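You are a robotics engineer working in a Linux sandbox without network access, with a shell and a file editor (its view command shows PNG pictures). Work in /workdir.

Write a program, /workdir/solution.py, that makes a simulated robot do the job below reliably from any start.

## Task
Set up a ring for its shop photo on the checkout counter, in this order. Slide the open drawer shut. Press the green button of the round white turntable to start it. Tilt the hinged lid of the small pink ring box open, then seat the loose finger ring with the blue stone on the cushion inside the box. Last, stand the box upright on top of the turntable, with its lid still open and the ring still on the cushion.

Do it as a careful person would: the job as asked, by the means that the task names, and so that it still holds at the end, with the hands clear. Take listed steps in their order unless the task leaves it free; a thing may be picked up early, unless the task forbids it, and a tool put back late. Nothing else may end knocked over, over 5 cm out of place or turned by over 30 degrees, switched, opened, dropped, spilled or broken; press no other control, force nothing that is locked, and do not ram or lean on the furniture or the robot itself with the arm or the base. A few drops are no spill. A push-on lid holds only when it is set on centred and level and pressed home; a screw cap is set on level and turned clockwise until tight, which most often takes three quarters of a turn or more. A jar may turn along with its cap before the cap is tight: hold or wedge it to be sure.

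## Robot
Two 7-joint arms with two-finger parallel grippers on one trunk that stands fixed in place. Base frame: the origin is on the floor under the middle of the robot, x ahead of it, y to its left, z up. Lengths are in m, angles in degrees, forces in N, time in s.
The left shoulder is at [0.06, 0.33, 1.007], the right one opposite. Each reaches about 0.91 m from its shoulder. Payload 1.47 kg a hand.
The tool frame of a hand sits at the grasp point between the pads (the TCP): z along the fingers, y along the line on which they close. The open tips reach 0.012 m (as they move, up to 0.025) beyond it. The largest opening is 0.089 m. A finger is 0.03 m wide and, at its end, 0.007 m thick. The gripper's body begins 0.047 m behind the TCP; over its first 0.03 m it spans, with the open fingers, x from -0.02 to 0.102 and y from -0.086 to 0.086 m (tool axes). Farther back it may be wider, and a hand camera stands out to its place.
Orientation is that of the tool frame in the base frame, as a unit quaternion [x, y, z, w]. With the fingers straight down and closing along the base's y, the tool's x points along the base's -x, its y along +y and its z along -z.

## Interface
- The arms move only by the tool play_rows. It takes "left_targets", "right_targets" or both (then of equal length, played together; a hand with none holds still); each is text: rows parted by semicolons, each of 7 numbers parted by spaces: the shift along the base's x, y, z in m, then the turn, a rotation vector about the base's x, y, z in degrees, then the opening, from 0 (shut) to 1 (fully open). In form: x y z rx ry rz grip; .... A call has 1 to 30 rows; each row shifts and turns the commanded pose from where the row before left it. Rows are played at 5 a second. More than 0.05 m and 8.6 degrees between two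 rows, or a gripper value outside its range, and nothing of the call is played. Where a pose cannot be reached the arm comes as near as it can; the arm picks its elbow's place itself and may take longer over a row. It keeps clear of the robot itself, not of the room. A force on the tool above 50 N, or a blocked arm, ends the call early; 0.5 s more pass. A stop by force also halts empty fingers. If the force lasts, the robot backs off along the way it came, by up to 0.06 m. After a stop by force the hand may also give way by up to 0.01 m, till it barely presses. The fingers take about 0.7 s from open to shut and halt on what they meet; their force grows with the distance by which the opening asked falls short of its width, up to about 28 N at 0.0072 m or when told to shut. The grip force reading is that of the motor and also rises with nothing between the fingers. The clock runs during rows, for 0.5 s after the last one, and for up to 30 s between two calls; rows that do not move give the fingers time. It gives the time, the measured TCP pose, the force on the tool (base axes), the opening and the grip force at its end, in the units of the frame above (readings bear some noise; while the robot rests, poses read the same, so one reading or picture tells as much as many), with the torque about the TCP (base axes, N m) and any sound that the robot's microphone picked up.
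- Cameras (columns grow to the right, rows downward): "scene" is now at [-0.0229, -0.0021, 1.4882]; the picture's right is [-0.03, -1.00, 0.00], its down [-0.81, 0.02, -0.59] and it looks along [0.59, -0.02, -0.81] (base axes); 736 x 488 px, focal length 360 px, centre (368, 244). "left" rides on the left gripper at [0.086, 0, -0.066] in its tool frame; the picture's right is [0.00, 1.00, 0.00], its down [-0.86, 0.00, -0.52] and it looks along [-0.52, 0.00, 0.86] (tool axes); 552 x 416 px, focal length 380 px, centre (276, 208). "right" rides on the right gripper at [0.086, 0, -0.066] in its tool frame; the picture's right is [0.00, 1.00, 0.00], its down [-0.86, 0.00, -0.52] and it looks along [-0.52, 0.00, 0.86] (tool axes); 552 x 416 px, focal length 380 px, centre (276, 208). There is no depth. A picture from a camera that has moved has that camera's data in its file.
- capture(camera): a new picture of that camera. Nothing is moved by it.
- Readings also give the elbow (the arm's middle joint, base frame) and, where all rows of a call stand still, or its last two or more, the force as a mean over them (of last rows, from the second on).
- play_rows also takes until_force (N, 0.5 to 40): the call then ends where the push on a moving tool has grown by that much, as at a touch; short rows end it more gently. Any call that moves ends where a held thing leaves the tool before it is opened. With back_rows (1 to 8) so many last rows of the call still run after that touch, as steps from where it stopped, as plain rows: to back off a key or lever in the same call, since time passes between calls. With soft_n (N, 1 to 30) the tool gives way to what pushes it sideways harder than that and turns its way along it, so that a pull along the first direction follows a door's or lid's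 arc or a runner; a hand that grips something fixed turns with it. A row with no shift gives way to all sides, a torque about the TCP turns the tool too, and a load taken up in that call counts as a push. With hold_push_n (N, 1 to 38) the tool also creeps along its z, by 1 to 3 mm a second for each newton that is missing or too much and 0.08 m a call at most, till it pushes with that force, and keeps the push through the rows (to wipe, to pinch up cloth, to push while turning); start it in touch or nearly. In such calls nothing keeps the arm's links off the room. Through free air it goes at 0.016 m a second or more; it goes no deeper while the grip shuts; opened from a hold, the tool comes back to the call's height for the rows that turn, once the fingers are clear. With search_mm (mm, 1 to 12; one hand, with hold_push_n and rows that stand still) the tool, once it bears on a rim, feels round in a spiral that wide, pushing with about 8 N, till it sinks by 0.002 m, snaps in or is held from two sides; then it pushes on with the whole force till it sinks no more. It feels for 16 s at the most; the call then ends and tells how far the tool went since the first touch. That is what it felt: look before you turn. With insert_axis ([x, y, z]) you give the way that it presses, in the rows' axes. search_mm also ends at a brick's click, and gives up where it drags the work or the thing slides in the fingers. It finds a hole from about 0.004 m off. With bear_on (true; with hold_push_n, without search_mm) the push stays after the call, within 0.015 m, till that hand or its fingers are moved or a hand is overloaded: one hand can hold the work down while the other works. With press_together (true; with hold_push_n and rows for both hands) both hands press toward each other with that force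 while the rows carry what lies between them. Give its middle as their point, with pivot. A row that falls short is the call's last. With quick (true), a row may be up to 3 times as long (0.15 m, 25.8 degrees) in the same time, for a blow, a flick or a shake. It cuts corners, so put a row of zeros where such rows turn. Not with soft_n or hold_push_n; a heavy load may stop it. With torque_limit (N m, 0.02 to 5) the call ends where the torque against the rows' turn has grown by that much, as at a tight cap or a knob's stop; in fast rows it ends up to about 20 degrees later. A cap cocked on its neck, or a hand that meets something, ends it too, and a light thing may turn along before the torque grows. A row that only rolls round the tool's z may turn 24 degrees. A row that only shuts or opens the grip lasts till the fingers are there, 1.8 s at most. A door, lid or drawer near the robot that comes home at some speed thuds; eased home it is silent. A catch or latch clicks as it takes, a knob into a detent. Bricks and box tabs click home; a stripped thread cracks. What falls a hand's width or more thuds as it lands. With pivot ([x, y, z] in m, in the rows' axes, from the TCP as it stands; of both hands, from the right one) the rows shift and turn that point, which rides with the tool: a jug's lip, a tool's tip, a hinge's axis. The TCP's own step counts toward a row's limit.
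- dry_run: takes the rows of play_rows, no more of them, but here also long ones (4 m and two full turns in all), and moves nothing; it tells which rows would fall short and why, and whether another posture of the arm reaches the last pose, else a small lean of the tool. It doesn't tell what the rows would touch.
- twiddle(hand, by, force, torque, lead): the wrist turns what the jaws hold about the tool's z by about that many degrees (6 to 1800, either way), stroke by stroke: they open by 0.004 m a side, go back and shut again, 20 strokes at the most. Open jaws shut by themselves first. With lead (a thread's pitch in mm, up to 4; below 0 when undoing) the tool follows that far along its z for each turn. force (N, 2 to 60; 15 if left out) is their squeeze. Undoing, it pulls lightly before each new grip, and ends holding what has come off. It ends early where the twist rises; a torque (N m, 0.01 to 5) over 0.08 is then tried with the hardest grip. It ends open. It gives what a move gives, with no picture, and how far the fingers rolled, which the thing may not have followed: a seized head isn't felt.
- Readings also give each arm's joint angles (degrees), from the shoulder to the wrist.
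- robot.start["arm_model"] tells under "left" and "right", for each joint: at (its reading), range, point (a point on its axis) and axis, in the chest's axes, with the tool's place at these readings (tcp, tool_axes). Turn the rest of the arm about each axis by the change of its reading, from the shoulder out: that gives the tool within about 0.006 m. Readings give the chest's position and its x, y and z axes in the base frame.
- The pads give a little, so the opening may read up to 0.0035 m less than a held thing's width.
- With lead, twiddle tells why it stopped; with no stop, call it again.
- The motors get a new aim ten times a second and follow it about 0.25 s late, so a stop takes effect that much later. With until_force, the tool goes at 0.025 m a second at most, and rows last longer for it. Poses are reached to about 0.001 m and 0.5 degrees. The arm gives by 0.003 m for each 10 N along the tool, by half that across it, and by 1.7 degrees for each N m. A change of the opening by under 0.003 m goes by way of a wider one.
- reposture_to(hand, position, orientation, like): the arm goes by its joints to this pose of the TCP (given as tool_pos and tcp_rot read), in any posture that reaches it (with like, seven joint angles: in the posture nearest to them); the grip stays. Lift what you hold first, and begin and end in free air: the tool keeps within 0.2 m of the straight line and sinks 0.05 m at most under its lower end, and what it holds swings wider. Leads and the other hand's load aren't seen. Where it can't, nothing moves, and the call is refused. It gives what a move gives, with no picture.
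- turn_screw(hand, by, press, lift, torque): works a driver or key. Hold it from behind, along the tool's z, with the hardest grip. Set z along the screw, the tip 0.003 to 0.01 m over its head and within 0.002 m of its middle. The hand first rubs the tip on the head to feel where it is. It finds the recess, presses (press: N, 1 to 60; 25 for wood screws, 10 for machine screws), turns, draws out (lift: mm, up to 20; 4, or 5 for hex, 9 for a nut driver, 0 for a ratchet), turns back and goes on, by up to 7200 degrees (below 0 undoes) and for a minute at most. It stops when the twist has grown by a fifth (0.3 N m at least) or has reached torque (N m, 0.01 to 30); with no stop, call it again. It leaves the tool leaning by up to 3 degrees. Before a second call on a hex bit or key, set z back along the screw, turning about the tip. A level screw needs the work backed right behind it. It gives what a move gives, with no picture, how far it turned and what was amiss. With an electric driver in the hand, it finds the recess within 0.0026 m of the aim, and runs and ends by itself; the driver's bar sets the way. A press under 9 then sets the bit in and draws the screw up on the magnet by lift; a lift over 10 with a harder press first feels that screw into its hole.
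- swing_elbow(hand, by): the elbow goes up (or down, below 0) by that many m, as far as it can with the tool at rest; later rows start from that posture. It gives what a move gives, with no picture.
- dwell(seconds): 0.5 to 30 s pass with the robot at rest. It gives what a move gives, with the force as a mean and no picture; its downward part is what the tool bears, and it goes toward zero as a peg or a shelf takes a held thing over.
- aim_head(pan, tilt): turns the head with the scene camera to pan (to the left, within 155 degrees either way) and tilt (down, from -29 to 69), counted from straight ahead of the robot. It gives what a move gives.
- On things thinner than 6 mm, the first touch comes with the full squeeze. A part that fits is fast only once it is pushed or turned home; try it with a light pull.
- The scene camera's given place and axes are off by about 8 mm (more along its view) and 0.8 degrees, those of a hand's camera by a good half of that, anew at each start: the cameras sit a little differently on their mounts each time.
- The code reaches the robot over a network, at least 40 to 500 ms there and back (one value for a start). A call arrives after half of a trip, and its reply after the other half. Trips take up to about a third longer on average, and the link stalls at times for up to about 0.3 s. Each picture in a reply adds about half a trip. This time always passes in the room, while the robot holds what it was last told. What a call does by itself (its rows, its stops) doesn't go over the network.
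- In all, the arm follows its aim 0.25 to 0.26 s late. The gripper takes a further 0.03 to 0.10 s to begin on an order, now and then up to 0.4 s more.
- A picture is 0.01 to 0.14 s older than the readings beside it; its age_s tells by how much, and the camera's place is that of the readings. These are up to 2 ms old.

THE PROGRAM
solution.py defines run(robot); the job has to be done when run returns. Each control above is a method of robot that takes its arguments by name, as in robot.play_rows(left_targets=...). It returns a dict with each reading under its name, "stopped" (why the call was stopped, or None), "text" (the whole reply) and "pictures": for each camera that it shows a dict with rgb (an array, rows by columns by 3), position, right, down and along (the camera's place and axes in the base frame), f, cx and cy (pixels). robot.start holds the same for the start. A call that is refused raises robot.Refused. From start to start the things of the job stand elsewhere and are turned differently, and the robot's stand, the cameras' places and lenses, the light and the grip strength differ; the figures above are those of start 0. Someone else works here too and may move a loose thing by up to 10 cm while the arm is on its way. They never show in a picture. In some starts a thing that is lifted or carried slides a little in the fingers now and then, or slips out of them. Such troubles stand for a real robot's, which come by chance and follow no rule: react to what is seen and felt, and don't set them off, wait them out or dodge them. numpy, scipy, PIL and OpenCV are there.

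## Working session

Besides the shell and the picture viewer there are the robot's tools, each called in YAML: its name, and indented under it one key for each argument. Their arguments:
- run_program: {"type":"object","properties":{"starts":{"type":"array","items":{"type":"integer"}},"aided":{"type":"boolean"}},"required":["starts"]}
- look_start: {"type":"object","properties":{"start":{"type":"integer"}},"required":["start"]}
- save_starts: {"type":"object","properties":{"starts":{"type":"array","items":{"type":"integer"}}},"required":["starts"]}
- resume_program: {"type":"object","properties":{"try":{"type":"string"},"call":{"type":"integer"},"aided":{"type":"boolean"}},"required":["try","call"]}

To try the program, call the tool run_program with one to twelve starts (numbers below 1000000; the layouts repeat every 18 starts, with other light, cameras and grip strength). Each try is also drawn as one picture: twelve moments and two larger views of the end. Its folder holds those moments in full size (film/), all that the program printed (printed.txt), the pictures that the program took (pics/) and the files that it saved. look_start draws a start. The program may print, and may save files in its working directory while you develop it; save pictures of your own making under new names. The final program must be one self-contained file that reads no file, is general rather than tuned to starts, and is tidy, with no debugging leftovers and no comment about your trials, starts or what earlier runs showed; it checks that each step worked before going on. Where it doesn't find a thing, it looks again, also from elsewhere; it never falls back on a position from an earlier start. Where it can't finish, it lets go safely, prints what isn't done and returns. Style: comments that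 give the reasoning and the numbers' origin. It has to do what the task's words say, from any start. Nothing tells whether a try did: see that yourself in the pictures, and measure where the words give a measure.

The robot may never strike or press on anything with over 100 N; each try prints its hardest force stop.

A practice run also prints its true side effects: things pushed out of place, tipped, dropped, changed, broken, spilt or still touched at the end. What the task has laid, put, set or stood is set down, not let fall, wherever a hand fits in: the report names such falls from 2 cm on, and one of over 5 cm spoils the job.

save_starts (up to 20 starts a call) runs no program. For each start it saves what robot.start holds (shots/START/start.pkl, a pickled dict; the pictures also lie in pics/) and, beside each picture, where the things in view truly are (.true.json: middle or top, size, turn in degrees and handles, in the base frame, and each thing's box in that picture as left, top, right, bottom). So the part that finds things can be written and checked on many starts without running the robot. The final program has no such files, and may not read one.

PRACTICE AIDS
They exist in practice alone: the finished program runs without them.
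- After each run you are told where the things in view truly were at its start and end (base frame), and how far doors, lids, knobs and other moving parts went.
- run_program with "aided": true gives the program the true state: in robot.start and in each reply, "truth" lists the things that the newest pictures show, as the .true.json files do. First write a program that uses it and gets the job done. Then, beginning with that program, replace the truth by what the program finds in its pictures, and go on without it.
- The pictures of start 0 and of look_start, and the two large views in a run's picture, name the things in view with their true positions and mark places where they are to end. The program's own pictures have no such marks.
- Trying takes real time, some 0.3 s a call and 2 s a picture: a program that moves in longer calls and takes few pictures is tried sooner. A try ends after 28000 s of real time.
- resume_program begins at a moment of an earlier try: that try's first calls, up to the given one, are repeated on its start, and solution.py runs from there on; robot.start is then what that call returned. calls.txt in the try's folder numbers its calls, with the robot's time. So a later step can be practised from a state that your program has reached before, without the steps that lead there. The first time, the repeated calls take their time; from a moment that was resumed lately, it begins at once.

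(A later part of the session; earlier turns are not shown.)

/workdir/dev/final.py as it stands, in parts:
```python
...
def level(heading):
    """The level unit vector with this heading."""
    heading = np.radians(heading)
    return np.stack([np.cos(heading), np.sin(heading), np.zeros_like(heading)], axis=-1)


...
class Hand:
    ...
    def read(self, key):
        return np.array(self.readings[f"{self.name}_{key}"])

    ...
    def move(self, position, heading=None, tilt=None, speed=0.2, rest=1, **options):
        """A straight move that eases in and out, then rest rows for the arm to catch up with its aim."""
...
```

```bash
cd /workdir && sed -n 740,1100p dev/final.py
```

```text
            start = tcp_for(self.button - level(heading) * 0.017 + UP * 0.001, heading, tilt, 0, FINGER)
            if self.box and self.box.distance(hand_points(start, heading, tilt, 0)).min() < 0.006:
                self.move_box(self.look_at_box()[0])
                continue
            hand.opening = 0
            hand.travel(start, heading, tilt)
            hand.move(start + UP * 0.04, speed=0.1)
            if not hand.feel_down(start[2], 4):
                hand.move(start + level(heading) * 0.025, speed=0.012, until_force=force)
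                hand.move(start)
            hand.rise()
            hand.opening = FULL
            if self.plate_turns():
                return
        raise Trouble("the turntable doesn't start")

    # -- the box and the ring

    def set_up_box(self):
        """Look at the box and do whatever it needs next, so that a slip or a moved thing only costs a round."""
        for _ in range(20):
            box, seated = self.look_at_box()
            # Short of its stop the lid would give way when the box is carried by it.
            if box.lid < LID_STOP - 9:
                self.steps_done = 2
                self.open_lid(box)
            # From 0.007 m off the middle, the stone overhangs the cushion.
            elif not (seated and self.ring_laid) or apart(seated.centre, box.centre) > 0.007:
                self.steps_done = 3
                self.seat_ring(box, seated)
            else:
                self.steps_done = 4
                if self.stand_box(box):
                    self.steps_done = 5
                    return
        raise Trouble("too many attempts")

    def facing(self):
        """The way the open box should face: the arm then reaches both it and the turntable from behind the lid."""
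        return self.hand.bearing(self.space.turntable)

    def opening_tilt(self, centre, front, least):
        """The farthest back that the hand can lean at the lid, which leaves it the most room to tilt forward."""
        return next((tilt for tilt in range(least, 20, 2) if self.hand.reaches(at(centre, COUNTER + 0.052), front, tilt)), 20)

    def free_spot(self, near, radius, away_from=None):
        """A place in front of the turntable, well inside the counter's edge, with bare wood all round it."""
        around = np.concatenate([level(np.arange(0.0, 360, 30)) * radius * part for part in (0.5, 1)]) + UP * 0.003

        def cost(spot):
            near_other = 0 if away_from is None else max(0, 0.11 - apart(spot, away_from))
            lean = self.opening_tilt(spot, self.facing(), -22)
            return self.space.crowding(spot + around) + 150 * near_other + 0.1 * lean + 4 * apart(spot, near)

        spots = grid(self.space.edge + np.array([0.08, 0.095]), self.space.turntable[1] + np.arange(-0.13, 0.101, 0.01), COUNTER)
        return min(spots.reshape(-1, 3), key=cost)

    def set_down(self, floor_z, opening):
        """Lower what is held till it bears, at about the TCP height floor_z, then let go and rise."""
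        hand = self.hand
        if hand.read("width") > 0.01:
            if hand.position[2] > floor_z + 0.03:
                hand.feel_down(floor_z + 0.015, 3)
            hand.feel_down(floor_z - 0.008, 3, speed=0.012)
        hand.grip(opening)
        hand.rise()

    def move_box(self, box):
        """Carry the shut box to a free spot and turn its supposed front away from the shoulder. Returns whether that worked."""
        hand, opening, facing = self.hand, 0.072, self.facing()
        spot = self.free_spot(box.centre, 0.06, self.ring.centre if self.ring else None)
        # The 2 mm between width and depth show the hinge's axis, but not its side.
        believed = facing if self.front is None else self.front
        front = box.front if abs(wrap(box.front - believed)) < 90 else box.front + 180
        grasps = []
        for heading in front + np.arange(0, 360, 90):
            for tilt in (0, 10, 20, 30):
                tcp = tcp_for(box.centre + UP * 0.018, heading, tilt, BOX_WIDTH)        # the pads span the lid and the base's top
                cost = self.space.crowding(hand_points(tcp, heading, tilt, opening), ring=self.ring) + 0.1 * tilt
                for turn, penalty in ((facing - front, 0), (0, 4)):
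                    goal = spot + Rotation.from_euler("z", turn, degrees=True).apply(tcp - box.centre)
                    if hand.reaches(tcp, heading, tilt) and hand.reaches(goal, heading + turn, tilt):
                        twist = max(abs(wrap(heading - hand.bearing(tcp))), abs(wrap(heading + turn - hand.bearing(goal))))
                        grasps.append((cost + penalty + twist / 100, tcp, goal, heading, tilt, turn))
        if not grasps:
            raise Trouble("the ring box is out of reach")
        _, tcp, goal, heading, tilt, turn = min(grasps, key=lambda grasp: grasp[0])
        self.front = front
        hand.opening = opening
        blocked = hand.travel(tcp, heading, tilt) or hand.move(tcp + UP * 0.035, speed=0.1) or hand.feel_down(tcp[2], 4)
        if blocked or abs(hand.grip(0) - BOX_WIDTH) > 0.005:
            hand.grip(opening)
            return False

        def path_cost(lift):
            load = np.concatenate([hand_points(tcp, heading, tilt, BOX_WIDTH), box.corners()]) + UP * lift
            return sum(self.space.crowding(load + part * (goal - tcp)) for part in np.linspace(0.2, 1, 5)) + 60 * lift

        # As low as the way allows; the turn comes last, where there is room for it.
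        lift = UP * min((0.015, 0.06, 0.09), key=path_cost)
        stopped = (hand.move(tcp + lift, speed=0.08) or hand.move(goal + lift, speed=0.1)
                   or hand.move(goal + UP * 0.015, heading + turn, speed=0.08))
        self.front = front + hand.heading - heading
        self.box = Box(at(hand.position, COUNTER) if stopped else spot, self.front, 0)
        self.set_down(tcp[2], opening)
        return not stopped and abs(wrap(self.front - facing)) < 20

    def open_lid(self, box):
        """One stroke of the lid. The wrist can't tilt through the whole swing at once, so a shut box takes two."""
        if box.lid > 0:
            self.swing_lid(box, min(box.lid + 58, LID_STOP + 2))
        elif self.move_box(box):
            spot = self.box.centre
            box, _ = self.look_at_box()
            front = box.front if abs(wrap(box.front - self.front)) < 90 else box.front + 180
            if box.lid == 0 and apart(box.centre, spot) < 0.02 and abs(wrap(front - self.front)) < 20:
                self.swing_lid(Box(box.centre, front, 0), 58)

    def swing_lid(self, box, target):
        """Hold the lid by its sides and tilt it about the hinge.

        The hinge is stiffer than the base is heavy, so the hand bears down with about 5 N to keep the base flat.
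        If a shut box merely tips, the hinge is on the other side: it is laid back and will be turned round.
        """
        hand, shut = self.hand, box.lid == 0
        first_tilt = self.opening_tilt(box.centre, box.front, -22 if shut else -10)
        hold = (0.018 if shut else 0.014, 0.008)       # fingertips on the lid: near the hinge, and clear of the base
        # Only a hand that leans back sees under the lid, and pictures that have ruled out both sides are no guide.
        trust_picture = shut and first_tilt <= -12 and self.sides_tried < 2

        def pose(lid, shift):
            tilt = first_tilt + lid - box.lid
            return tcp_for(box.hinge + hold @ box.lid_axes(lid), box.front, tilt, BOX_WIDTH) + shift, box.front, tilt

        start = pose(box.lid, 0)
        hand.opening = 0.07
        blocked = hand.travel(*start) or hand.move(start[0] + UP * 0.035, speed=0.1) or hand.feel_down(start[0][2], 4)
        if not blocked:
            hand.grip(BOX_WIDTH + 0.006)        # closing in two stages doesn't knock the light box aside
            blocked = abs(hand.grip(0) - BOX_WIDTH) > 0.005
        if not blocked:
            unloaded = hand.mean_force()
            shift = -0.003 * UP                 # the arm gives about 1 mm for 1.5 N
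            way = [pose(box.lid, shift)]
            hand.move(*way[0])
            stages = int(np.ceil((target - box.lid) / 12.5))
            for stage, angles in enumerate(np.linspace(box.lid, target, 4 * stages + 1)[1:].reshape(stages, 4)):
                for lid in angles:
                    shift = shift + box.ahead * 0.0003        # drawn forward, the base's friction holds its front down
                    way.append(pose(lid, shift))
                if hand.play(way[-4:] + way[-1:] * 3):
                    break
                push = (hand.read("mean force") - unloaded)[2]
                # A box that tips along with its lid shows no cushion at 23 degrees, and lifts off soon after.
                if push < 1.5 or stage == 1 and trust_picture and not cushion_shows(hand.look(), box):
                    hand.play(way[::-1])
                    self.front = box.front + 180
                    self.sides_tried += 1
                    break
                shift = shift + UP * np.clip((push - 5) * 0.0004, -0.0015, 0.0015)
            hand.move(hand.read("tool_pos"))    # take the push off before letting go
        hand.grip(0.07)

    def ring_grasp(self, ring, box, opening):
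        """The best (TCP, heading, tilt) for pinching the ring: room for the hand, upright if it reaches, the stone free."""
        grasps = []
        for heading in range(0, 360, 15):
            for tilt in range(0, 50, 5):
                # A tilted finger touches down with its rear corner, so the ring has to lie near that.
                corner = ring.centre - level(heading) * (FINGER - min(0.0008 * tilt, 0.011))
                tcp = tcp_for(corner, heading, tilt, opening, -FINGER)
                if self.hand.reaches(at(tcp, TRAVEL), heading, tilt) and self.hand.reaches(tcp, heading, tilt):
                    cost = self.space.crowding(hand_points(tcp + UP * 0.002, heading, tilt, opening), box) + 0.08 * tilt
                    cost += abs(wrap(heading - self.hand.bearing(tcp))) / 200 + np.sin(np.radians(heading - ring.stone)) ** 6
                    cost += sum(5 for place, other in self.barred
                                if apart(place, ring.centre) < 0.01 and abs(wrap(2 * (heading - other))) < 70)
                    grasps.append((cost, tcp, heading, tilt))
        if not grasps:
            raise Trouble("the ring is out of reach")
        return min(grasps, key=lambda grasp: grasp[0])[1:]

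    def pick_ring(self, ring, tcp, heading, tilt, opening):
        """Pinch the ring. Returns where it then lies in the tool frame, or None."""
        hand = self.hand
        hand.opening = opening
        if hand.travel(tcp, heading, tilt, rest=3):
            return None
        seen = find_ring(hand.look(), ring.centre, 0.03)
        if seen is None or apart(seen.centre, ring.centre) > 0.008:
            return None
        tcp = tcp + seen.centre - ring.centre
        # The band is only 6 mm high: feel for the surface, then back off by what the tips lengthen as they close.
        if hand.move(tcp + UP * 0.018, speed=0.08):
            return None
        hand.feel_down(tcp[2] - 0.006, 3, speed=0.012)
        if hand.position[2] > tcp[2] + 0.0045:
            self.barred.append((ring.centre, heading))
            return None
        hand.move(hand.position + UP * 0.002)
        if not 0.016 < hand.grip(0) < 0.030:
            hand.grip(opening)
            return None
        return (seen.centre - hand.position) @ hand.rotation * [1, 0, 1]

    def seat_ring(self, box, seated):
        """Lay the ring on the middle of the cushion, from the counter or from where it lies askew in the box."""
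        hand, opening = self.hand, 0.038
        if seated:
            ring, heading, tilt = seated, box.front, 0
            behind = max(0, -0.003 - (ring.centre - box.centre) @ box.ahead)      # the fingers must stay off the lid
            tcp = tcp_for(ring.centre + box.ahead * behind, heading, tilt, opening)
        else:
            ring = self.look_at_ring()
            tcp, heading, tilt = self.ring_grasp(ring, self.box, opening)
        held = self.pick_ring(ring, tcp, heading, tilt, opening)
        if held is None:
            return
        self.ring_laid = False
        counter_z = hand.position[2] - (ring.centre[2] - COUNTER)
        # First out of the lane beside the turntable, so that a slipping ring can't land on the plate.
        lane_end = self.space.turntable[0] - PLATE_RADIUS - 0.04
        stopped = hand.rise() or hand.position[0] > lane_end and hand.move([lane_end, hand.position[1], TRAVEL], speed=0.12)
        if not (stopped or self.lay_ring_in_box(held)):
            return
        if hand.read("width") > 0.01:
            # The box isn't where it was: put the ring down within easy reach and start afresh.
            spot = self.free_spot(hand.position, 0.04, self.box.centre)
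            hand.move(at(spot, TRAVEL), heading, tilt, speed=0.12)
            self.set_down(counter_z, opening)
        self.ring = Ring(at(hand.position, COUNTER), ring.stone)

    def lay_ring_in_box(self, held):
        """Bring the held ring over the box, measure the box once more and lay the ring down. Returns why not, or None."""
        hand = self.hand
        tilt = min(hand.tilt, 12)       # as it was picked up, as far as the fingers then stay 0.008 m before the lid

        def over(box):
            return box.cushion + box.ahead * 0.001 - tool_axes(box.front, tilt) @ held

        stopped = hand.move(at(over(self.box), TRAVEL), self.box.front, tilt, speed=0.12, rest=3)
        if stopped:
            return stopped
        view = hand.look()
        box = follow_box(view, self.box)
        if box is None:
            self.box = find_box(view) or self.box
            return "the box has moved"
        goal = over(box)
        stopped = hand.move(goal + UP * 0.016, speed=0.08)
        if not stopped:
            self.ring, self.ring_laid = None, hand.read("width") > 0.01
            self.set_down(goal[2], 0.034)
        return stopped

    def stand_box(self, box):
        """Carry the box onto the middle of the plate. Returns whether it stands there as it should.

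        The open lid is pinched across its thickness. Should the grip loosen, the box then slides straight
        down between the fingers, where a hold by its sides would let it swing round and spill the ring.
        """
        hand, facing, opening = self.hand, self.facing(), 0.04
        rise = PLATE_TOP - COUNTER
        lift = UP * (rise + 0.03)         # enough for the box to slide down the pads and still clear the rim

        def hold(box, heading, tilt):     # 0.03 m deep, and over a side wall, since the lid is hollow
            tip = box.hinge + (BOX_DEPTH - 0.03, LID_HEIGHT / 2) @ box.lid_axes(box.lid) + level(heading) * 0.013
            return tcp_for(tip, heading, tilt, LID_HEIGHT)

        grasps = []
        for turn in (90, -90):
            heading, placed = box.front + turn, Box(at(self.space.turntable, COUNTER), facing - turn, box.lid)
            for tilt in range(10, 56, 2):
                tcp, goal = hold(box, heading, tilt), hold(placed, facing, tilt)
                if hand.reaches(tcp + lift, heading, tilt) and hand.reaches(goal + lift, facing, tilt):
                    cost = self.space.crowding(hand_points(tcp, heading, tilt, opening)) + 0.1 * tilt
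                    grasps.append((cost + abs(wrap(heading - hand.bearing(tcp))) / 100, tcp, goal, heading, tilt))
        if not grasps:
            raise Trouble("the turntable is out of reach")
        _, tcp, goal, heading, tilt = min(grasps, key=lambda grasp: grasp[0])
        hand.opening = opening
        blocked = hand.travel(tcp + UP * 0.06, heading, tilt) or hand.feel_down(tcp[2], 3)
        if not blocked:
            hand.grip(LID_HEIGHT + 0.009)
            blocked = abs(hand.grip(0) - LID_HEIGHT) > 0.005
        if blocked:
            hand.grip(opening)
            hand.rise(tcp[2] + 0.07)
            return False
        if hand.move(tcp + lift, speed=0.06) or hand.read("width") < 0.01:
            self.set_down(tcp[2], opening)
            return False
        stopped = hand.move(goal + lift, facing, speed=0.08, rest=2)
        if stopped or hand.read("width") < 0.01:
            self.box = Box(at(hand.position, COUNTER), box.front + hand.heading - heading, box.lid)
            self.set_down(tcp[2], FULL)
        else:
            hand.feel_down(goal[2] + rise - 0.01, 2.5, speed=0.012)
            # The plate turns under the box: open and draw away in one call, before the lid swings round to a finger.
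            hand.opening, here, away = FULL, hand.position, UP - 0.2 * level(facing)
            hand.play([(here + away * step, hand.heading, hand.tilt) for step in (0.0005, 0.0005, 0.01, 0.03, 0.06, 0.08, 0.09, 0.09)])
        hand.rise(1.05)
        return self.box_on_plate()

    def box_on_plate(self):
        """Whether the box stands on the turning plate, open and with the ring; False if it isn't on the plate at all."""
        turntable, fronts, fault = self.space.turntable, [], None
        view = self.hand.look_down_on(turntable, WIDE + 0.03)
        for _ in range(5):
            box = find_box(view, PLATE_TOP)
            if box and apart(box.centre, turntable) < PLATE_RADIUS:
                fronts.append(box.front)
                fault = ("the lid has fallen shut" if box.lid < 70 else
                         "the ring is off the cushion" if find_ring(view, box.cushion, 0.015) is None else
                         "the box stands near the plate's rim" if apart(box.centre, turntable) > 0.06 else
                         "the plate doesn't turn" if abs(wrap(fronts[-1] - fronts[0])) < 5 else None)
                if fault is None:
                    return True
            self.hand.mean_force()
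            view = self.hand.look()
        if fault:
            raise Trouble(fault)
        return False

    def let_go(self):
        """Put down whatever is held and take the hand away."""
        hand = self.hand
        hand.take_measured_pose()
        if hand.opening == 0 and hand.read("width") > 0.01:
            hand.feel_down(COUNTER + 0.015, 3)
            hand.grip(min(FULL, hand.read("width") + 0.02))
        hand.rise(1.05)
        hand.park()


def run(robot):
    job = Job(robot)
    try:
        job.do()
        print("Done: the open box stands on the turning turntable with the ring on its cushion.")
    except (Trouble, robot.Refused) as trouble:
        print(f"Stopped because {trouble}. Not done: {'; '.join(Job.STEPS[job.steps_done:]) or 'park the hand'}.")
        job.let_go()
```

```bash
cd /workdir && ls runs | tail -5 && ls runs/022* | head -40 && cat dev/hook.py && python -m pyflakes dev/final.py 2>&1 | head
```

```text
022_start215
022_start216
022_start217
022_start218
022_start219
runs/022_start208:
calls.txt
film
film.png
log.txt
pics
printed.txt
solution.py
v01.pkl
v01.png
v02.pkl
v02.png
v03.pkl
v03.png
v04.pkl
v04.png
v05.pkl
v05.png
v06.pkl
v06.png
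v07.pkl
v07.png
v08.pkl
v08.png
v09.pkl
v09.png
v10.pkl
v10.png
v11.pkl
v11.png
v12.pkl
v12.png
v13.pkl
v13.png
v14.pkl
v14.png
v15.pkl
v15.png
v16.pkl
v16.png


# ---- development logging
import functools as _ft
def _fmt(v):
    if isinstance(v, Box): return f"Box({np.round(v.centre,4).tolist()},f{wrap(v.front):.1f},lid{v.lid:.1f})"
    if isinstance(v, View): return f"V{getattr(v,'n','')}"
    if isinstance(v, np.ndarray): return str(np.round(v,4).tolist()) if v.size<8 else 'arr'
    if isinstance(v,(tuple,list)): return '('+','.join(_fmt(x) for x in v)+')'
    if isinstance(v,(float,np.floating)): return f'{v:.4g}'
    if isinstance(v,(Job,Hand)) or callable(v): return ''
    return str(v)[:70]
def _log(*a):
    with open('log.txt','a') as f: print(*a,file=f)
def _wrap(fn,name,pre=False):
    @_ft.wraps(fn)
    def w(*a,**k):
        if pre: _log('>>',name,_fmt(a))
        r=fn(*a,**k); _log('<<' if pre else '   .',name,'' if pre else _fmt(a),'=',_fmt(r)); return r
    return w
for _n in 'find_mount_error find_counter_edge find_open_drawer spot_turntable find_turntable find_tick find_button fit_box follow_box find_ring cushion_shows'.split(): globals()[_n]=_wrap(globals()[_n],_n)
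for _n in [n for n,f in vars(Job).items() if callable(f) and n not in('__init__','do','facing','opening_tilt','on_counter','places','inspect','head_view')]: setattr(Job,_n,_wrap(getattr(Job,_n),_n,True))
_play=Hand.play
def _p(s,poses,**k):
    r=_play(s,poses,**k); m=s.read('tool_pos')
    _log('  ',s.readings['time'],m.round(4).tolist(),f'h{s.heading:.0f} t{s.tilt:.0f} err',((m-poses[-1][0])*1000).round(1).tolist(),'F',s.readings.get(s.name+'_mean force',s.read('wrist_force').tolist()),'w',s.read('width'),np.round(s.read('joint angles')).astype(int).tolist(),(r or '')[:110],s.readings.get('sound') or s.readings.get('sounds') or '')
    return r
Hand.play=_p
_init=View.__init__; _cnt=[0]
def _i(s,p):
    _init(s,p); _cnt[0]+=1; s.n=_cnt[0]
    import pickle; pickle.dump(p,open(f'v{s.n:02d}.pkl','wb')); cv2.imwrite(f'v{s.n:02d}.png',np.asarray(p['rgb'])[:,:,::-1])
View.__init__=_i

_fd=Hand.feel_down
def _f(s,z,force,**k):
    if force==2.5: _log('   in-hand',_fmt(s.look()),_fmt(s.position),s.heading,s.tilt)
    return _fd(s,z,force,**k)
Hand.feel_down=_f
Hand.grip=_wrap(Hand.grip,'grip'); 
_le=Hand.lift_elbow
def _l(s):
    a=s.read('joint angles'); _le(s); b=s.read('joint angles')
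    if (a!=b).any(): _log('   elbow',b.round().astype(int).tolist(),((s.read('tool_pos')-s.position)*1000).round(1).tolist())
Hand.lift_elbow=_l
python3.13: No module named pyflakes
```

```bash
cd /workdir && for s in 208 209 213 219; do echo == $s; awk '/>> start_turntable/,/<< start_turntable/' runs/022_start$s/log.txt | cut -c1-260 | grep -v 'fit_box\|find_ring' | head -24; done
```

```text
== 208
>> start_turntable ()
>> look_at_button ()
   57.8 [0.529, 0.0261, 1.0135] h37 t31 err [-2.2, 1.8, -0.6] F [0.1, -0.32, 0.07] w 0.0889 [37, 2, 0, 119, -1, 27, 1]  
   . find_button (V6,[0.721, 0.048, 0.91]) = [0.6183, 0.0485, 0.88]
<< look_at_button  = None
   62.7 [0.5788, 0.0483, 0.9811] h-0 t25 err [1.4, -0.5, 1.1] F [0.2, -0.1, -0.3] w 0.0001 [45, 20, -5, 96, -20, 46, 52]  
   64.6 [0.5766, 0.049, 0.9367] h-0 t25 err [-0.8, 0.2, 0.1] F [0.0, -1.0, -0.8] w 0.0001 [45, 22, -5, 100, -22, 40, 55]  
   68.0 [0.5771, 0.0487, 0.897] h-0 t25 err [-0.3, -0.1, 0.4] F [-0.04, 0.07, -0.03] w 0.0001 [45, 25, -6, 102, -24, 35, 57]  
   70.9 [0.5927, 0.0493, 0.8962] h0 t25 err [-9.7, 0.7, -0.4] F [-1.5, 0.1, 0.0] w 0.0001 [44, 28, -6, 99, -22, 36, 55] stopped in row 11 (right hand): the force on the tool changed by as much as was asked; the commanded pose now  
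   72.4 [0.5788, 0.048, 0.8964] h0 t25 err [1.4, -0.8, -0.2] F [0.1, -0.6, -0.7] w 0.0001 [45, 25, -6, 102, -23, 36, 57]  
   74.7 [0.5781, 0.0472, 0.9802] h0 t25 err [0.7, -1.6, 0.2] F [0.3, 0.2, 0.5] w 0.0001 [44, 20, -4, 97, -20, 46, 52]  
>> plate_turns ()
>> measure_turntable ()
   77.5 [0.6864, 0.0273, 1.0895] h30 t31 err [-0.1, -1.0, 0.4] F [-0.03, -0.16, -0.04] w 0.0888 [26, 26, 5, 74, -4, 48, 2]  
   . find_turntable (V7,[0.721, 0.048, 0.91]) = [0.722, 0.049, 0.91]
<< measure_turntable  = V7
   . find_tick (V7,[0.722, 0.049, 0.91]) = 167
   . find_tick (V8,[0.722, 0.049, 0.91]) = 248
<< plate_turns  = True
<< start_turntable  = None
== 209
>> start_turntable ()
>> look_at_button ()
   62.8 [0.6258, 0.0335, 1.0136] h33 t31 err [-0.8, -0.2, -0.5] F [0.13, 0.27, -0.29] w 0.0888 [40, 18, -8, 99, 4, 32, -2]  
   . find_button (V6,[0.818, 0.051, 0.91]) = [0.7168, 0.0508, 0.88]
<< look_at_button  = None
   67.2 [0.6748, 0.0511, 0.9804] h0 t25 err [-1.1, 0.3, 0.4] F [0.8, 0.6, -0.1] w 0.0002 [50, 38, -22, 72, -1, 51, 35]  
   69.4 [0.6762, 0.0513, 0.9362] h0 t25 err [0.3, 0.5, -0.4] F [1.1, -0.1, 0.2] w 0.0002 [50, 40, -22, 76, -1, 45, 36]  
   73.0 [0.6766, 0.0506, 0.8963] h0 t25 err [0.7, -0.2, -0.3] F [-0.07, 0.04, -0.02] w 0.0002 [50, 42, -21, 79, 0, 40, 36]  
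   76.1 [0.6927, 0.0505, 0.8961] h0 t25 err [-8.2, -0.3, -0.5] F [-1.6, -0.5, -0.1] w 0.0002 [48, 45, -20, 74, 0, 42, 35] stopped in row 10 (right hand): the force on the tool changed by as much as was asked; the commanded pose now  
   77.9 [0.6766, 0.0508, 0.8966] h0 t25 err [0.7, 0.0, -0.0] F [0.7, -0.1, 0.1] w 0.0002 [50, 42, -21, 79, -1, 40, 36]  
   80.5 [0.6766, 0.0508, 0.9808] h0 t25 err [0.7, 0.0, 0.8] F [1.4, 0.1, -1.2] w 0.0002 [49, 38, -21, 71, -1, 52, 35]  
>> plate_turns ()
>> measure_turntable ()
   83.3 [0.7286, 0.0067, 1.0902] h27 t31 err [-0.3, 0.5, 1.1] F [-0.24, -0.18, 0.21] w 0.0889 [33, 35, -10, 61, 7, 54, -3]  
   . find_turntable (V7,[0.818, 0.051, 0.91]) = [0.818, 0.051, 0.91]
<< measure_turntable  = V7
   . find_tick (V7,[0.818, 0.051, 0.91]) = 199
   . find_tick (V8,[0.818, 0.051, 0.91]) = 310
<< plate_turns  = True
<< start_turntable  = None
== 213
>> start_turntable ()
>> look_at_button ()
   56.7 [0.5787, 0.0801, 1.0138] h38 t31 err [-0.1, 1.2, -0.3] F [0.23, 0.13, 0.34] w 0.0889 [36, 16, 2, 102, -2, 32, 2]  
   . find_button (V6,[0.768, 0.1, 0.91]) = [0.6666, 0.0995, 0.88]
<< look_at_button  = None
   60.9 [0.6242, 0.0984, 0.9795] h0 t25 err [-1.5, -0.9, -0.5] F [0.9, -0.8, -0.3] w 0.0 [49, 34, -10, 76, -13, 52, 47]  
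   62.8 [0.626, 0.098, 0.9358] h0 t25 err [0.3, -1.3, -0.8] F [-0.4, -0.2, 1.4] w 0.0 [50, 36, -13, 79, -12, 46, 48]  
   66.1 [0.6252, 0.0986, 0.8968] h0 t25 err [-0.5, -0.7, 0.2] F [-0.07, -0.39, 0.19] w 0.0 [51, 39, -13, 82, -13, 42, 49]  
   69.1 [0.643, 0.0994, 0.8972] h0 t25 err [-7.7, 0.0, 0.6] F [0.5, 0.1, -0.9] w 0.0 [49, 42, -12, 77, -12, 43, 48] stopped in row 12 (right hand): the force on the tool changed by as much as was asked; the commanded pose now  
   70.6 [0.6248, 0.0994, 0.8969] h0 t25 err [-0.9, 0.1, 0.3] F [0.1, -0.1, 0.6] w 0.0 [51, 39, -13, 82, -13, 42, 50]  
   72.9 [0.6255, 0.0998, 0.9806] h0 t25 err [-0.2, 0.5, 0.6] F [-0.2, 0.0, 0.8] w 0.0 [50, 35, -12, 74, -12, 53, 46]  
>> plate_turns ()
>> measure_turntable ()
   75.6 [0.7015, 0.0592, 1.0886] h31 t31 err [1.6, 0.6, -0.5] F [0.12, -0.3, -0.16] w 0.0888 [31, 35, 0, 61, 0, 54, 0]  
   . find_turntable (V7,[0.768, 0.1, 0.91]) = [0.771, 0.1, 0.91]
<< measure_turntable  = V7
   . find_tick (V7,[0.771, 0.1, 0.91]) = 156
   . find_tick (V8,[0.771, 0.1, 0.91]) = 234
<< plate_turns  = True
<< start_turntable  = None
== 219
>> start_turntable ()
>> look_at_button ()
   52.5 [0.53, 0.0278, 1.0124] h37 t31 err [0.6, -0.2, -1.7] F [0.1, -0.02, 0.09] w 0.089 [36, 3, 1, 118, 0, 28, 0]  
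   . find_button (V6,[0.719, 0.05, 0.91]) = [0.6165, 0.0496, 0.88]
<< look_at_button  = None
   56.2 [0.5757, 0.0498, 0.9804] h0 t25 err [0.0, 0.4, 0.4] F [-0.2, -0.6, 0.4] w 0.0001 [47, 20, -8, 97, -19, 46, 51]  
   58.0 [0.5755, 0.0496, 0.9373] h0 t25 err [-0.2, 0.2, 0.7] F [0.3, -0.6, 1.3] w 0.0001 [47, 22, -8, 101, -20, 40, 54]  
   61.1 [0.5748, 0.0487, 0.8971] h0 t25 err [-0.9, -0.7, 0.5] F [-0.33, -0.08, -0.21] w 0.0001 [47, 25, -9, 103, -22, 35, 56]  
   64.0 [0.5929, 0.0496, 0.897] h0 t25 err [-7.8, 0.1, 0.4] F [-1.4, -0.8, 0.2] w 0.0001 [46, 27, -8, 99, -20, 35, 54] stopped in row 12 (right hand): the force on the tool changed by as much as was asked; the commanded pose now  
   65.4 [0.5768, 0.0489, 0.8966] h0 t25 err [1.1, -0.5, -0.0] F [0.5, 0.8, -0.1] w 0.0001 [47, 25, -9, 103, -22, 35, 56]  
   67.5 [0.5772, 0.0484, 0.9804] h0 t25 err [1.5, -1.0, 0.4] F [-0.4, -0.1, -0.2] w 0.0001 [47, 20, -7, 97, -19, 46, 51]  
>> plate_turns ()
>> measure_turntable ()
   70.1 [0.6858, 0.0284, 1.0904] h30 t31 err [1.2, -1.8, 1.3] F [0.05, 0.0, 0.16] w 0.089 [28, 26, 2, 74, -2, 49, 1]  
   . find_turntable (V7,[0.719, 0.05, 0.91]) = [0.721, 0.051, 0.91]
<< measure_turntable  = V7
   . find_tick (V7,[0.721, 0.051, 0.91]) = 134
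   . find_tick (V8,[0.721, 0.051, 0.91]) = 196
<< plate_turns  = True
<< start_turntable  = None
```

```bash
cd /workdir && cp dev/final.py dev/final_v3.py && python - <<'E'
s=open('dev/final.py').read()
old="""                hand.move(start + level(heading) * 0.025, speed=0.012, until_force=force)
"""
new="""                # The arm stops 0.25 s late, so at this speed it overshoots the touch by only 1.5 mm.
                hand.move(start + level(heading) * 0.025, speed=0.006, until_force=force)
"""
assert s.count(old)==1
open('dev/final.py','w').write(s.replace(old,new))
E
cp dev/final.py solution.py && python - <<'E'
import ast,re
src=open('/workdir/solution.py').read()
t=ast.parse(src)
names={}
for n in ast.walk(t):
    if isinstance(n,(ast.FunctionDef,ast.ClassDef)): names[n.name]=0
for n in t.body:
    if isinstance(n,ast.Assign):
        for x in ast.walk(n.targets[0]):
            if isinstance(x,ast.Name): names[x.id]=0
    if isinstance(n,(ast.Import,ast.ImportFrom)):
        for a in n.names: names[a.asname or a.name]=0
print('used once only:',[k for k in names if len(re.findall(r'\b'+k+r'\b',src))<2])
print('file access:',re.findall(r'\bopen\(|pickle|imwrite|np\.load|truth',src))
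print('longest line',max(map(len,src.splitlines())))
E
```

```text
used once only: ['run']
file access: []
longest line 136
```

run_program:
  starts: [220,221,222,223,224,225,226,227,228,229,230,231]

```text
start 220: the program ran to its end; ended at 261 s after 114 calls; force stops 0; side effects: none; picture: runs/023_start220/film.png
truly, at the start (base frame, m): earring cards drawer middle [0.412, 0.047, 0.739], slid to 0.12 (shut 0.0, open 0.338); photo turntable button middle [0.567, 0.05, 0.88], slid to -0.0 (shut 0.0, open 0.002); pink ring box lid middle [0.377, 0.045, 0.895], turned to -0.0 degrees (shut 0.0, open 95.0); blue solitaire ring middle [0.413, -0.057, 0.863], turned -139.0 degrees; pink ring box cushion top [0.377, 0.045, 0.882], turned 114.0 degrees; ring box middle [0.377, 0.045, 0.871], turned 114.0 degrees; photo turntable top [0.67, 0.05, 0.91], turned -90.0 degrees; earring sleeve middle [0.41, -0.23, 0.862], turned -90.0 degrees; bag sealer arm middle [0.625, -0.23, 0.996], turned to 24.0 degrees (shut 24.0, open -1.0); rubber stamp middle [0.44, 0.25, 0.899], turned -90.0 degrees; earring sleeve middle [0.41, -0.33, 0.862], turned -90.0 degrees; three-bead earring card middle [0.37, -0.108, 0.742], turned -90.0 degrees; bag sealer middle [0.65, -0.214, 0.907], turned -90.0 degrees; four-bead earring card middle [0.37, -0.046, 0.742], turned -90.0 degrees; oval drop earring card middle [0.37, -0.17, 0.742], turned -90.0 degrees; oval drop earring card middle [0.3, -0.108, 0.742], turned -90.0 degrees
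truly, at the end (base frame, m): earring cards drawer middle [0.532, 0.047, 0.739], slid to -0.0 (shut 0.0, open 0.338); photo turntable button middle [0.567, 0.05, 0.88], slid to -0.0 (shut 0.0, open 0.002); pink ring box lid middle [0.633, 0.062, 0.959], turned to 91.2 degrees (shut 0.0, open 95.0); blue solitaire ring middle [0.669, 0.051, 0.935], turned -152.0 degrees; pink ring box cushion top [0.67, 0.05, 0.932], turned 71.0 degrees; ring box middle [0.67, 0.05, 0.921], turned 71.0 degrees; photo turntable top [0.67, 0.05, 0.91], turned 111.0 degrees; earring sleeve middle [0.41, -0.33, 0.862], turned -90.0 degrees; kraft gift bag middle [0.51, 0.57, 0.924]; blank gift card middle [0.44, 0.39, 0.86], turned -90.0 degrees; earring sleeve middle [0.41, -0.23, 0.862], turned -90.0 degrees; card reader cancel key middle [0.376, -0.704, 0.885], slid to -0.0 (shut 0.0, open 0.002); rubber stamp middle [0.44, 0.25, 0.899], turned -90.0 degrees; card reader five key middle [0.409, -0.72, 0.891], slid to -0.0 (shut 0.0, open 0.002); card reader enter key middle [0.376, -0.737, 0.885], slid to -0.0 (shut 0.0, open 0.002); bag sealer arm middle [0.625, -0.23, 0.996], turned to 24.0 degrees (shut 24.0, open -1.0)
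truly, parts that move: earring cards drawer slides from 0 (shut) to 338 (open) mm: 120 at the start, -0 to 120 on the way, -0 at the end; photo turntable button slides from 0 (shut) to 2 (open) mm: -0 at the start, -0 to 1.7 on the way, -0 at the end; pink ring box lid turns from 0 (shut) to 95 (open) degrees: -0 at the start, -0 to 95 on the way, 91.2 at the end; bag sealer arm turns from 24 (shut) to -1 (open) degrees: 24 at the start, 24 to 24 on the way, 24 at the end; card reader cancel key slides from 0 (shut) to 2 (open) mm: -0 at the start, -0 to -0 on the way, -0 at the end; card reader five key slides from 0 (shut) to 2 (open) mm: -0 at the start, -0 to -0 on the way, -0 at the end; photo turntable plate turns from 0 (shut) to 360 (open) degrees: -0 at the start, -0 to 8235.2 on the way, 8235.2 at the end; card reader enter key slides from 0 (shut) to 2 (open) mm: -0 at the start, -0 to -0 on the way, -0 at the end
Done: the open box stands on the turning turntable with the ring on its cushion.

start 221: the program ran to its end; ended at 288 s after 137 calls; force stops 0; side effects: none; picture: runs/023_start221/film.png
truly, at the start (base frame, m): earring cards drawer middle [0.462, 0.047, 0.739], slid to 0.12 (shut 0.0, open 0.338); photo turntable button middle [0.617, 0.05, 0.88], slid to -0.0 (shut 0.0, open 0.002); pink ring box lid middle [0.475, 0.1, 0.895], turned to -0.0 degrees (shut 0.0, open 95.0); blue solitaire ring middle [0.466, -0.044, 0.863], turned -64.0 degrees; pink ring box cushion top [0.475, 0.1, 0.882], turned -23.0 degrees; ring box middle [0.475, 0.1, 0.871], turned -23.0 degrees; photo turntable top [0.72, 0.05, 0.91], turned -90.0 degrees; rubber stamp middle [0.49, 0.25, 0.899], turned -90.0 degrees; blank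 gift card middle [0.49, 0.39, 0.86], turned -90.0 degrees; ink pad middle [0.62, 0.25, 0.868], turned -90.0 degrees; earring sleeve middle [0.46, -0.23, 0.862], turned -90.0 degrees; bag sealer arm middle [0.675, -0.23, 0.996], turned to 24.0 degrees (shut 24.0, open -1.0); three-bead earring card middle [0.42, 0.264, 0.742], turned -90.0 degrees; two-bead earring card middle [0.35, 0.264, 0.742], turned -90.0 degrees; kite earring card middle [0.42, 0.202, 0.742], turned -90.0 degrees; stud earring card middle [0.35, 0.202, 0.742], turned -90.0 degrees
truly, at the end (base frame, m): earring cards drawer middle [0.582, 0.047, 0.739], slid to -0.0 (shut 0.0, open 0.338); photo turntable button middle [0.618, 0.05, 0.88], slid to -0.0 (shut 0.0, open 0.002); pink ring box lid middle [0.73, 0.088, 0.959], turned to 91.4 degrees (shut 0.0, open 95.0); blue solitaire ring middle [0.722, 0.052, 0.935], turned 165.0 degrees; pink ring box cushion top [0.721, 0.051, 0.932], turned -13.0 degrees; ring box middle [0.721, 0.051, 0.921], turned -13.0 degrees; photo turntable top [0.72, 0.05, 0.91], turned -44.0 degrees; earring sleeve middle [0.46, -0.33, 0.862], turned -90.0 degrees; kraft gift bag middle [0.56, 0.57, 0.924]; blank gift card middle [0.49, 0.39, 0.86], turned -90.0 degrees; earring sleeve middle [0.46, -0.23, 0.862], turned -90.0 degrees; card reader cancel key middle [0.426, -0.704, 0.885], slid to -0.0 (shut 0.0, open 0.002); rubber stamp middle [0.49, 0.25, 0.899], turned -90.0 degrees; card reader five key middle [0.459, -0.72, 0.891], slid to -0.0 (shut 0.0, open 0.002); card reader enter key middle [0.426, -0.737, 0.885], slid to -0.0 (shut 0.0, open 0.002)
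truly, parts that move: earring cards drawer slides from 0 (shut) to 338 (open) mm: 120 at the start, -0 to 120 on the way, -0 at the end; photo turntable button slides from 0 (shut) to 2 (open) mm: -0 at the start, -0 to 1.2 on the way, -0 at the end; pink ring box lid turns from 0 (shut) to 95 (open) degrees: -0 at the start, -0 to 95 on the way, 91.4 at the end; bag sealer arm turns from 24 (shut) to -1 (open) degrees: 24 at the start, 24 to 24 on the way, 24 at the end; card reader cancel key slides from 0 (shut) to 2 (open) mm: -0 at the start, -0 to -0 on the way, -0 at the end; card reader five key slides from 0 (shut) to 2 (open) mm: -0 at the start, -0 to -0 on the way, -0 at the end; card reader enter key slides from 0 (shut) to 2 (open) mm: -0 at the start, -0 to -0 on the way, -0 at the end; photo turntable plate turns from 0 (shut) to 360 (open) degrees: -0 at the start, -0 to 9892.5 on the way, 9892.5 at the end
Done: the open box stands on the turning turntable with the ring on its cushion.

start 222: the program ran to its end; ended at 338 s after 145 calls; force stops 0; side effects: none; picture: runs/023_start222/film.png
truly, at the start (base frame, m): earring cards drawer middle [0.412, 0.047, 0.739], slid to 0.12 (shut 0.0, open 0.338); photo turntable button middle [0.567, 0.05, 0.88], slid to -0.0 (shut 0.0, open 0.002); pink ring box lid middle [0.465, 0.009, 0.895], turned to -0.0 degrees (shut 0.0, open 95.0); blue solitaire ring middle [0.74, -0.099, 0.863], turned -120.0 degrees; pink ring box cushion top [0.465, 0.009, 0.882], turned -130.0 degrees; ring box middle [0.465, 0.009, 0.871], turned -130.0 degrees; photo turntable top [0.67, 0.05, 0.91], turned -90.0 degrees; rubber stamp middle [0.44, 0.25, 0.899], turned -90.0 degrees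; earring sleeve middle [0.41, -0.23, 0.862], turned -90.0 degrees; ink pad middle [0.57, 0.25, 0.868], turned -90.0 degrees; blank gift card middle [0.44, 0.39, 0.86], turned -90.0 degrees; bag sealer arm middle [0.625, -0.23, 0.996], turned to 24.0 degrees (shut 24.0, open -1.0); earring sleeve middle [0.41, -0.33, 0.862], turned -90.0 degrees; kite earring card middle [0.37, 0.202, 0.742], turned -90.0 degrees; three-bead earring card middle [0.37, 0.264, 0.742], turned -90.0 degrees; star earring card middle [0.37, 0.14, 0.742], turned -90.0 degrees
truly, at the end (base frame, m): earring cards drawer middle [0.532, 0.047, 0.739], slid to -0.0 (shut 0.0, open 0.338); pink ring box lid middle [0.708, 0.065, 0.959], turned to 90.6 degrees (shut 0.0, open 95.0); blue solitaire ring middle [0.674, 0.051, 0.935], turned 81.0 degrees; pink ring box cushion top [0.673, 0.051, 0.932], turned -68.0 degrees; ring box middle [0.673, 0.051, 0.921], turned -68.0 degrees; photo turntable top [0.671, 0.05, 0.91], turned 107.0 degrees; earring sleeve middle [0.41, -0.33, 0.862], turned -90.0 degrees; kraft gift bag middle [0.51, 0.57, 0.924]; blank gift card middle [0.44, 0.39, 0.86], turned -90.0 degrees; earring sleeve middle [0.41, -0.23, 0.862], turned -90.0 degrees; card reader cancel key middle [0.376, -0.704, 0.885], slid to -0.0 (shut 0.0, open 0.002); rubber stamp middle [0.44, 0.25, 0.899], turned -90.0 degrees; card reader five key middle [0.409, -0.72, 0.891], slid to -0.0 (shut 0.0, open 0.002); card reader enter key middle [0.376, -0.737, 0.885], slid to -0.0 (shut 0.0, open 0.002); bag sealer arm middle [0.625, -0.23, 0.996], turned to 24.0 degrees (shut 24.0, open -1.0)
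truly, parts that move: earring cards drawer slides from 0 (shut) to 338 (open) mm: 120 at the start, -0 to 120 on the way, -0 at the end; photo turntable button slides from 0 (shut) to 2 (open) mm: -0 at the start, -0 to 1.1 on the way, -0 at the end; pink ring box lid turns from 0 (shut) to 95 (open) degrees: -0 at the start, -0 to 95 on the way, 90.6 at the end; bag sealer arm turns from 24 (shut) to -1 (open) degrees: 24 at the start, 24 to 24 on the way, 24 at the end; card reader cancel key slides from 0 (shut) to 2 (open) mm: -0 at the start, -0 to -0 on the way, -0 at the end; card reader five key slides from 0 (shut) to 2 (open) mm: -0 at the start, -0 to -0 on the way, -0 at the end; photo turntable plate turns from 0 (shut) to 360 (open) degrees: -0 at the start, -0 to 11843.6 on the way, 11843.6 at the end; card reader enter key slides from 0 (shut) to 2 (open) mm: -0 at the start, -0 to -0 on the way, -0 at the end
Done: the open box stands on the turning turntable with the ring on its cushion.

start 223: the program ran to its end; ended at 251 s after 112 calls; force stops 0; side effects: none; picture: runs/023_start223/film.png
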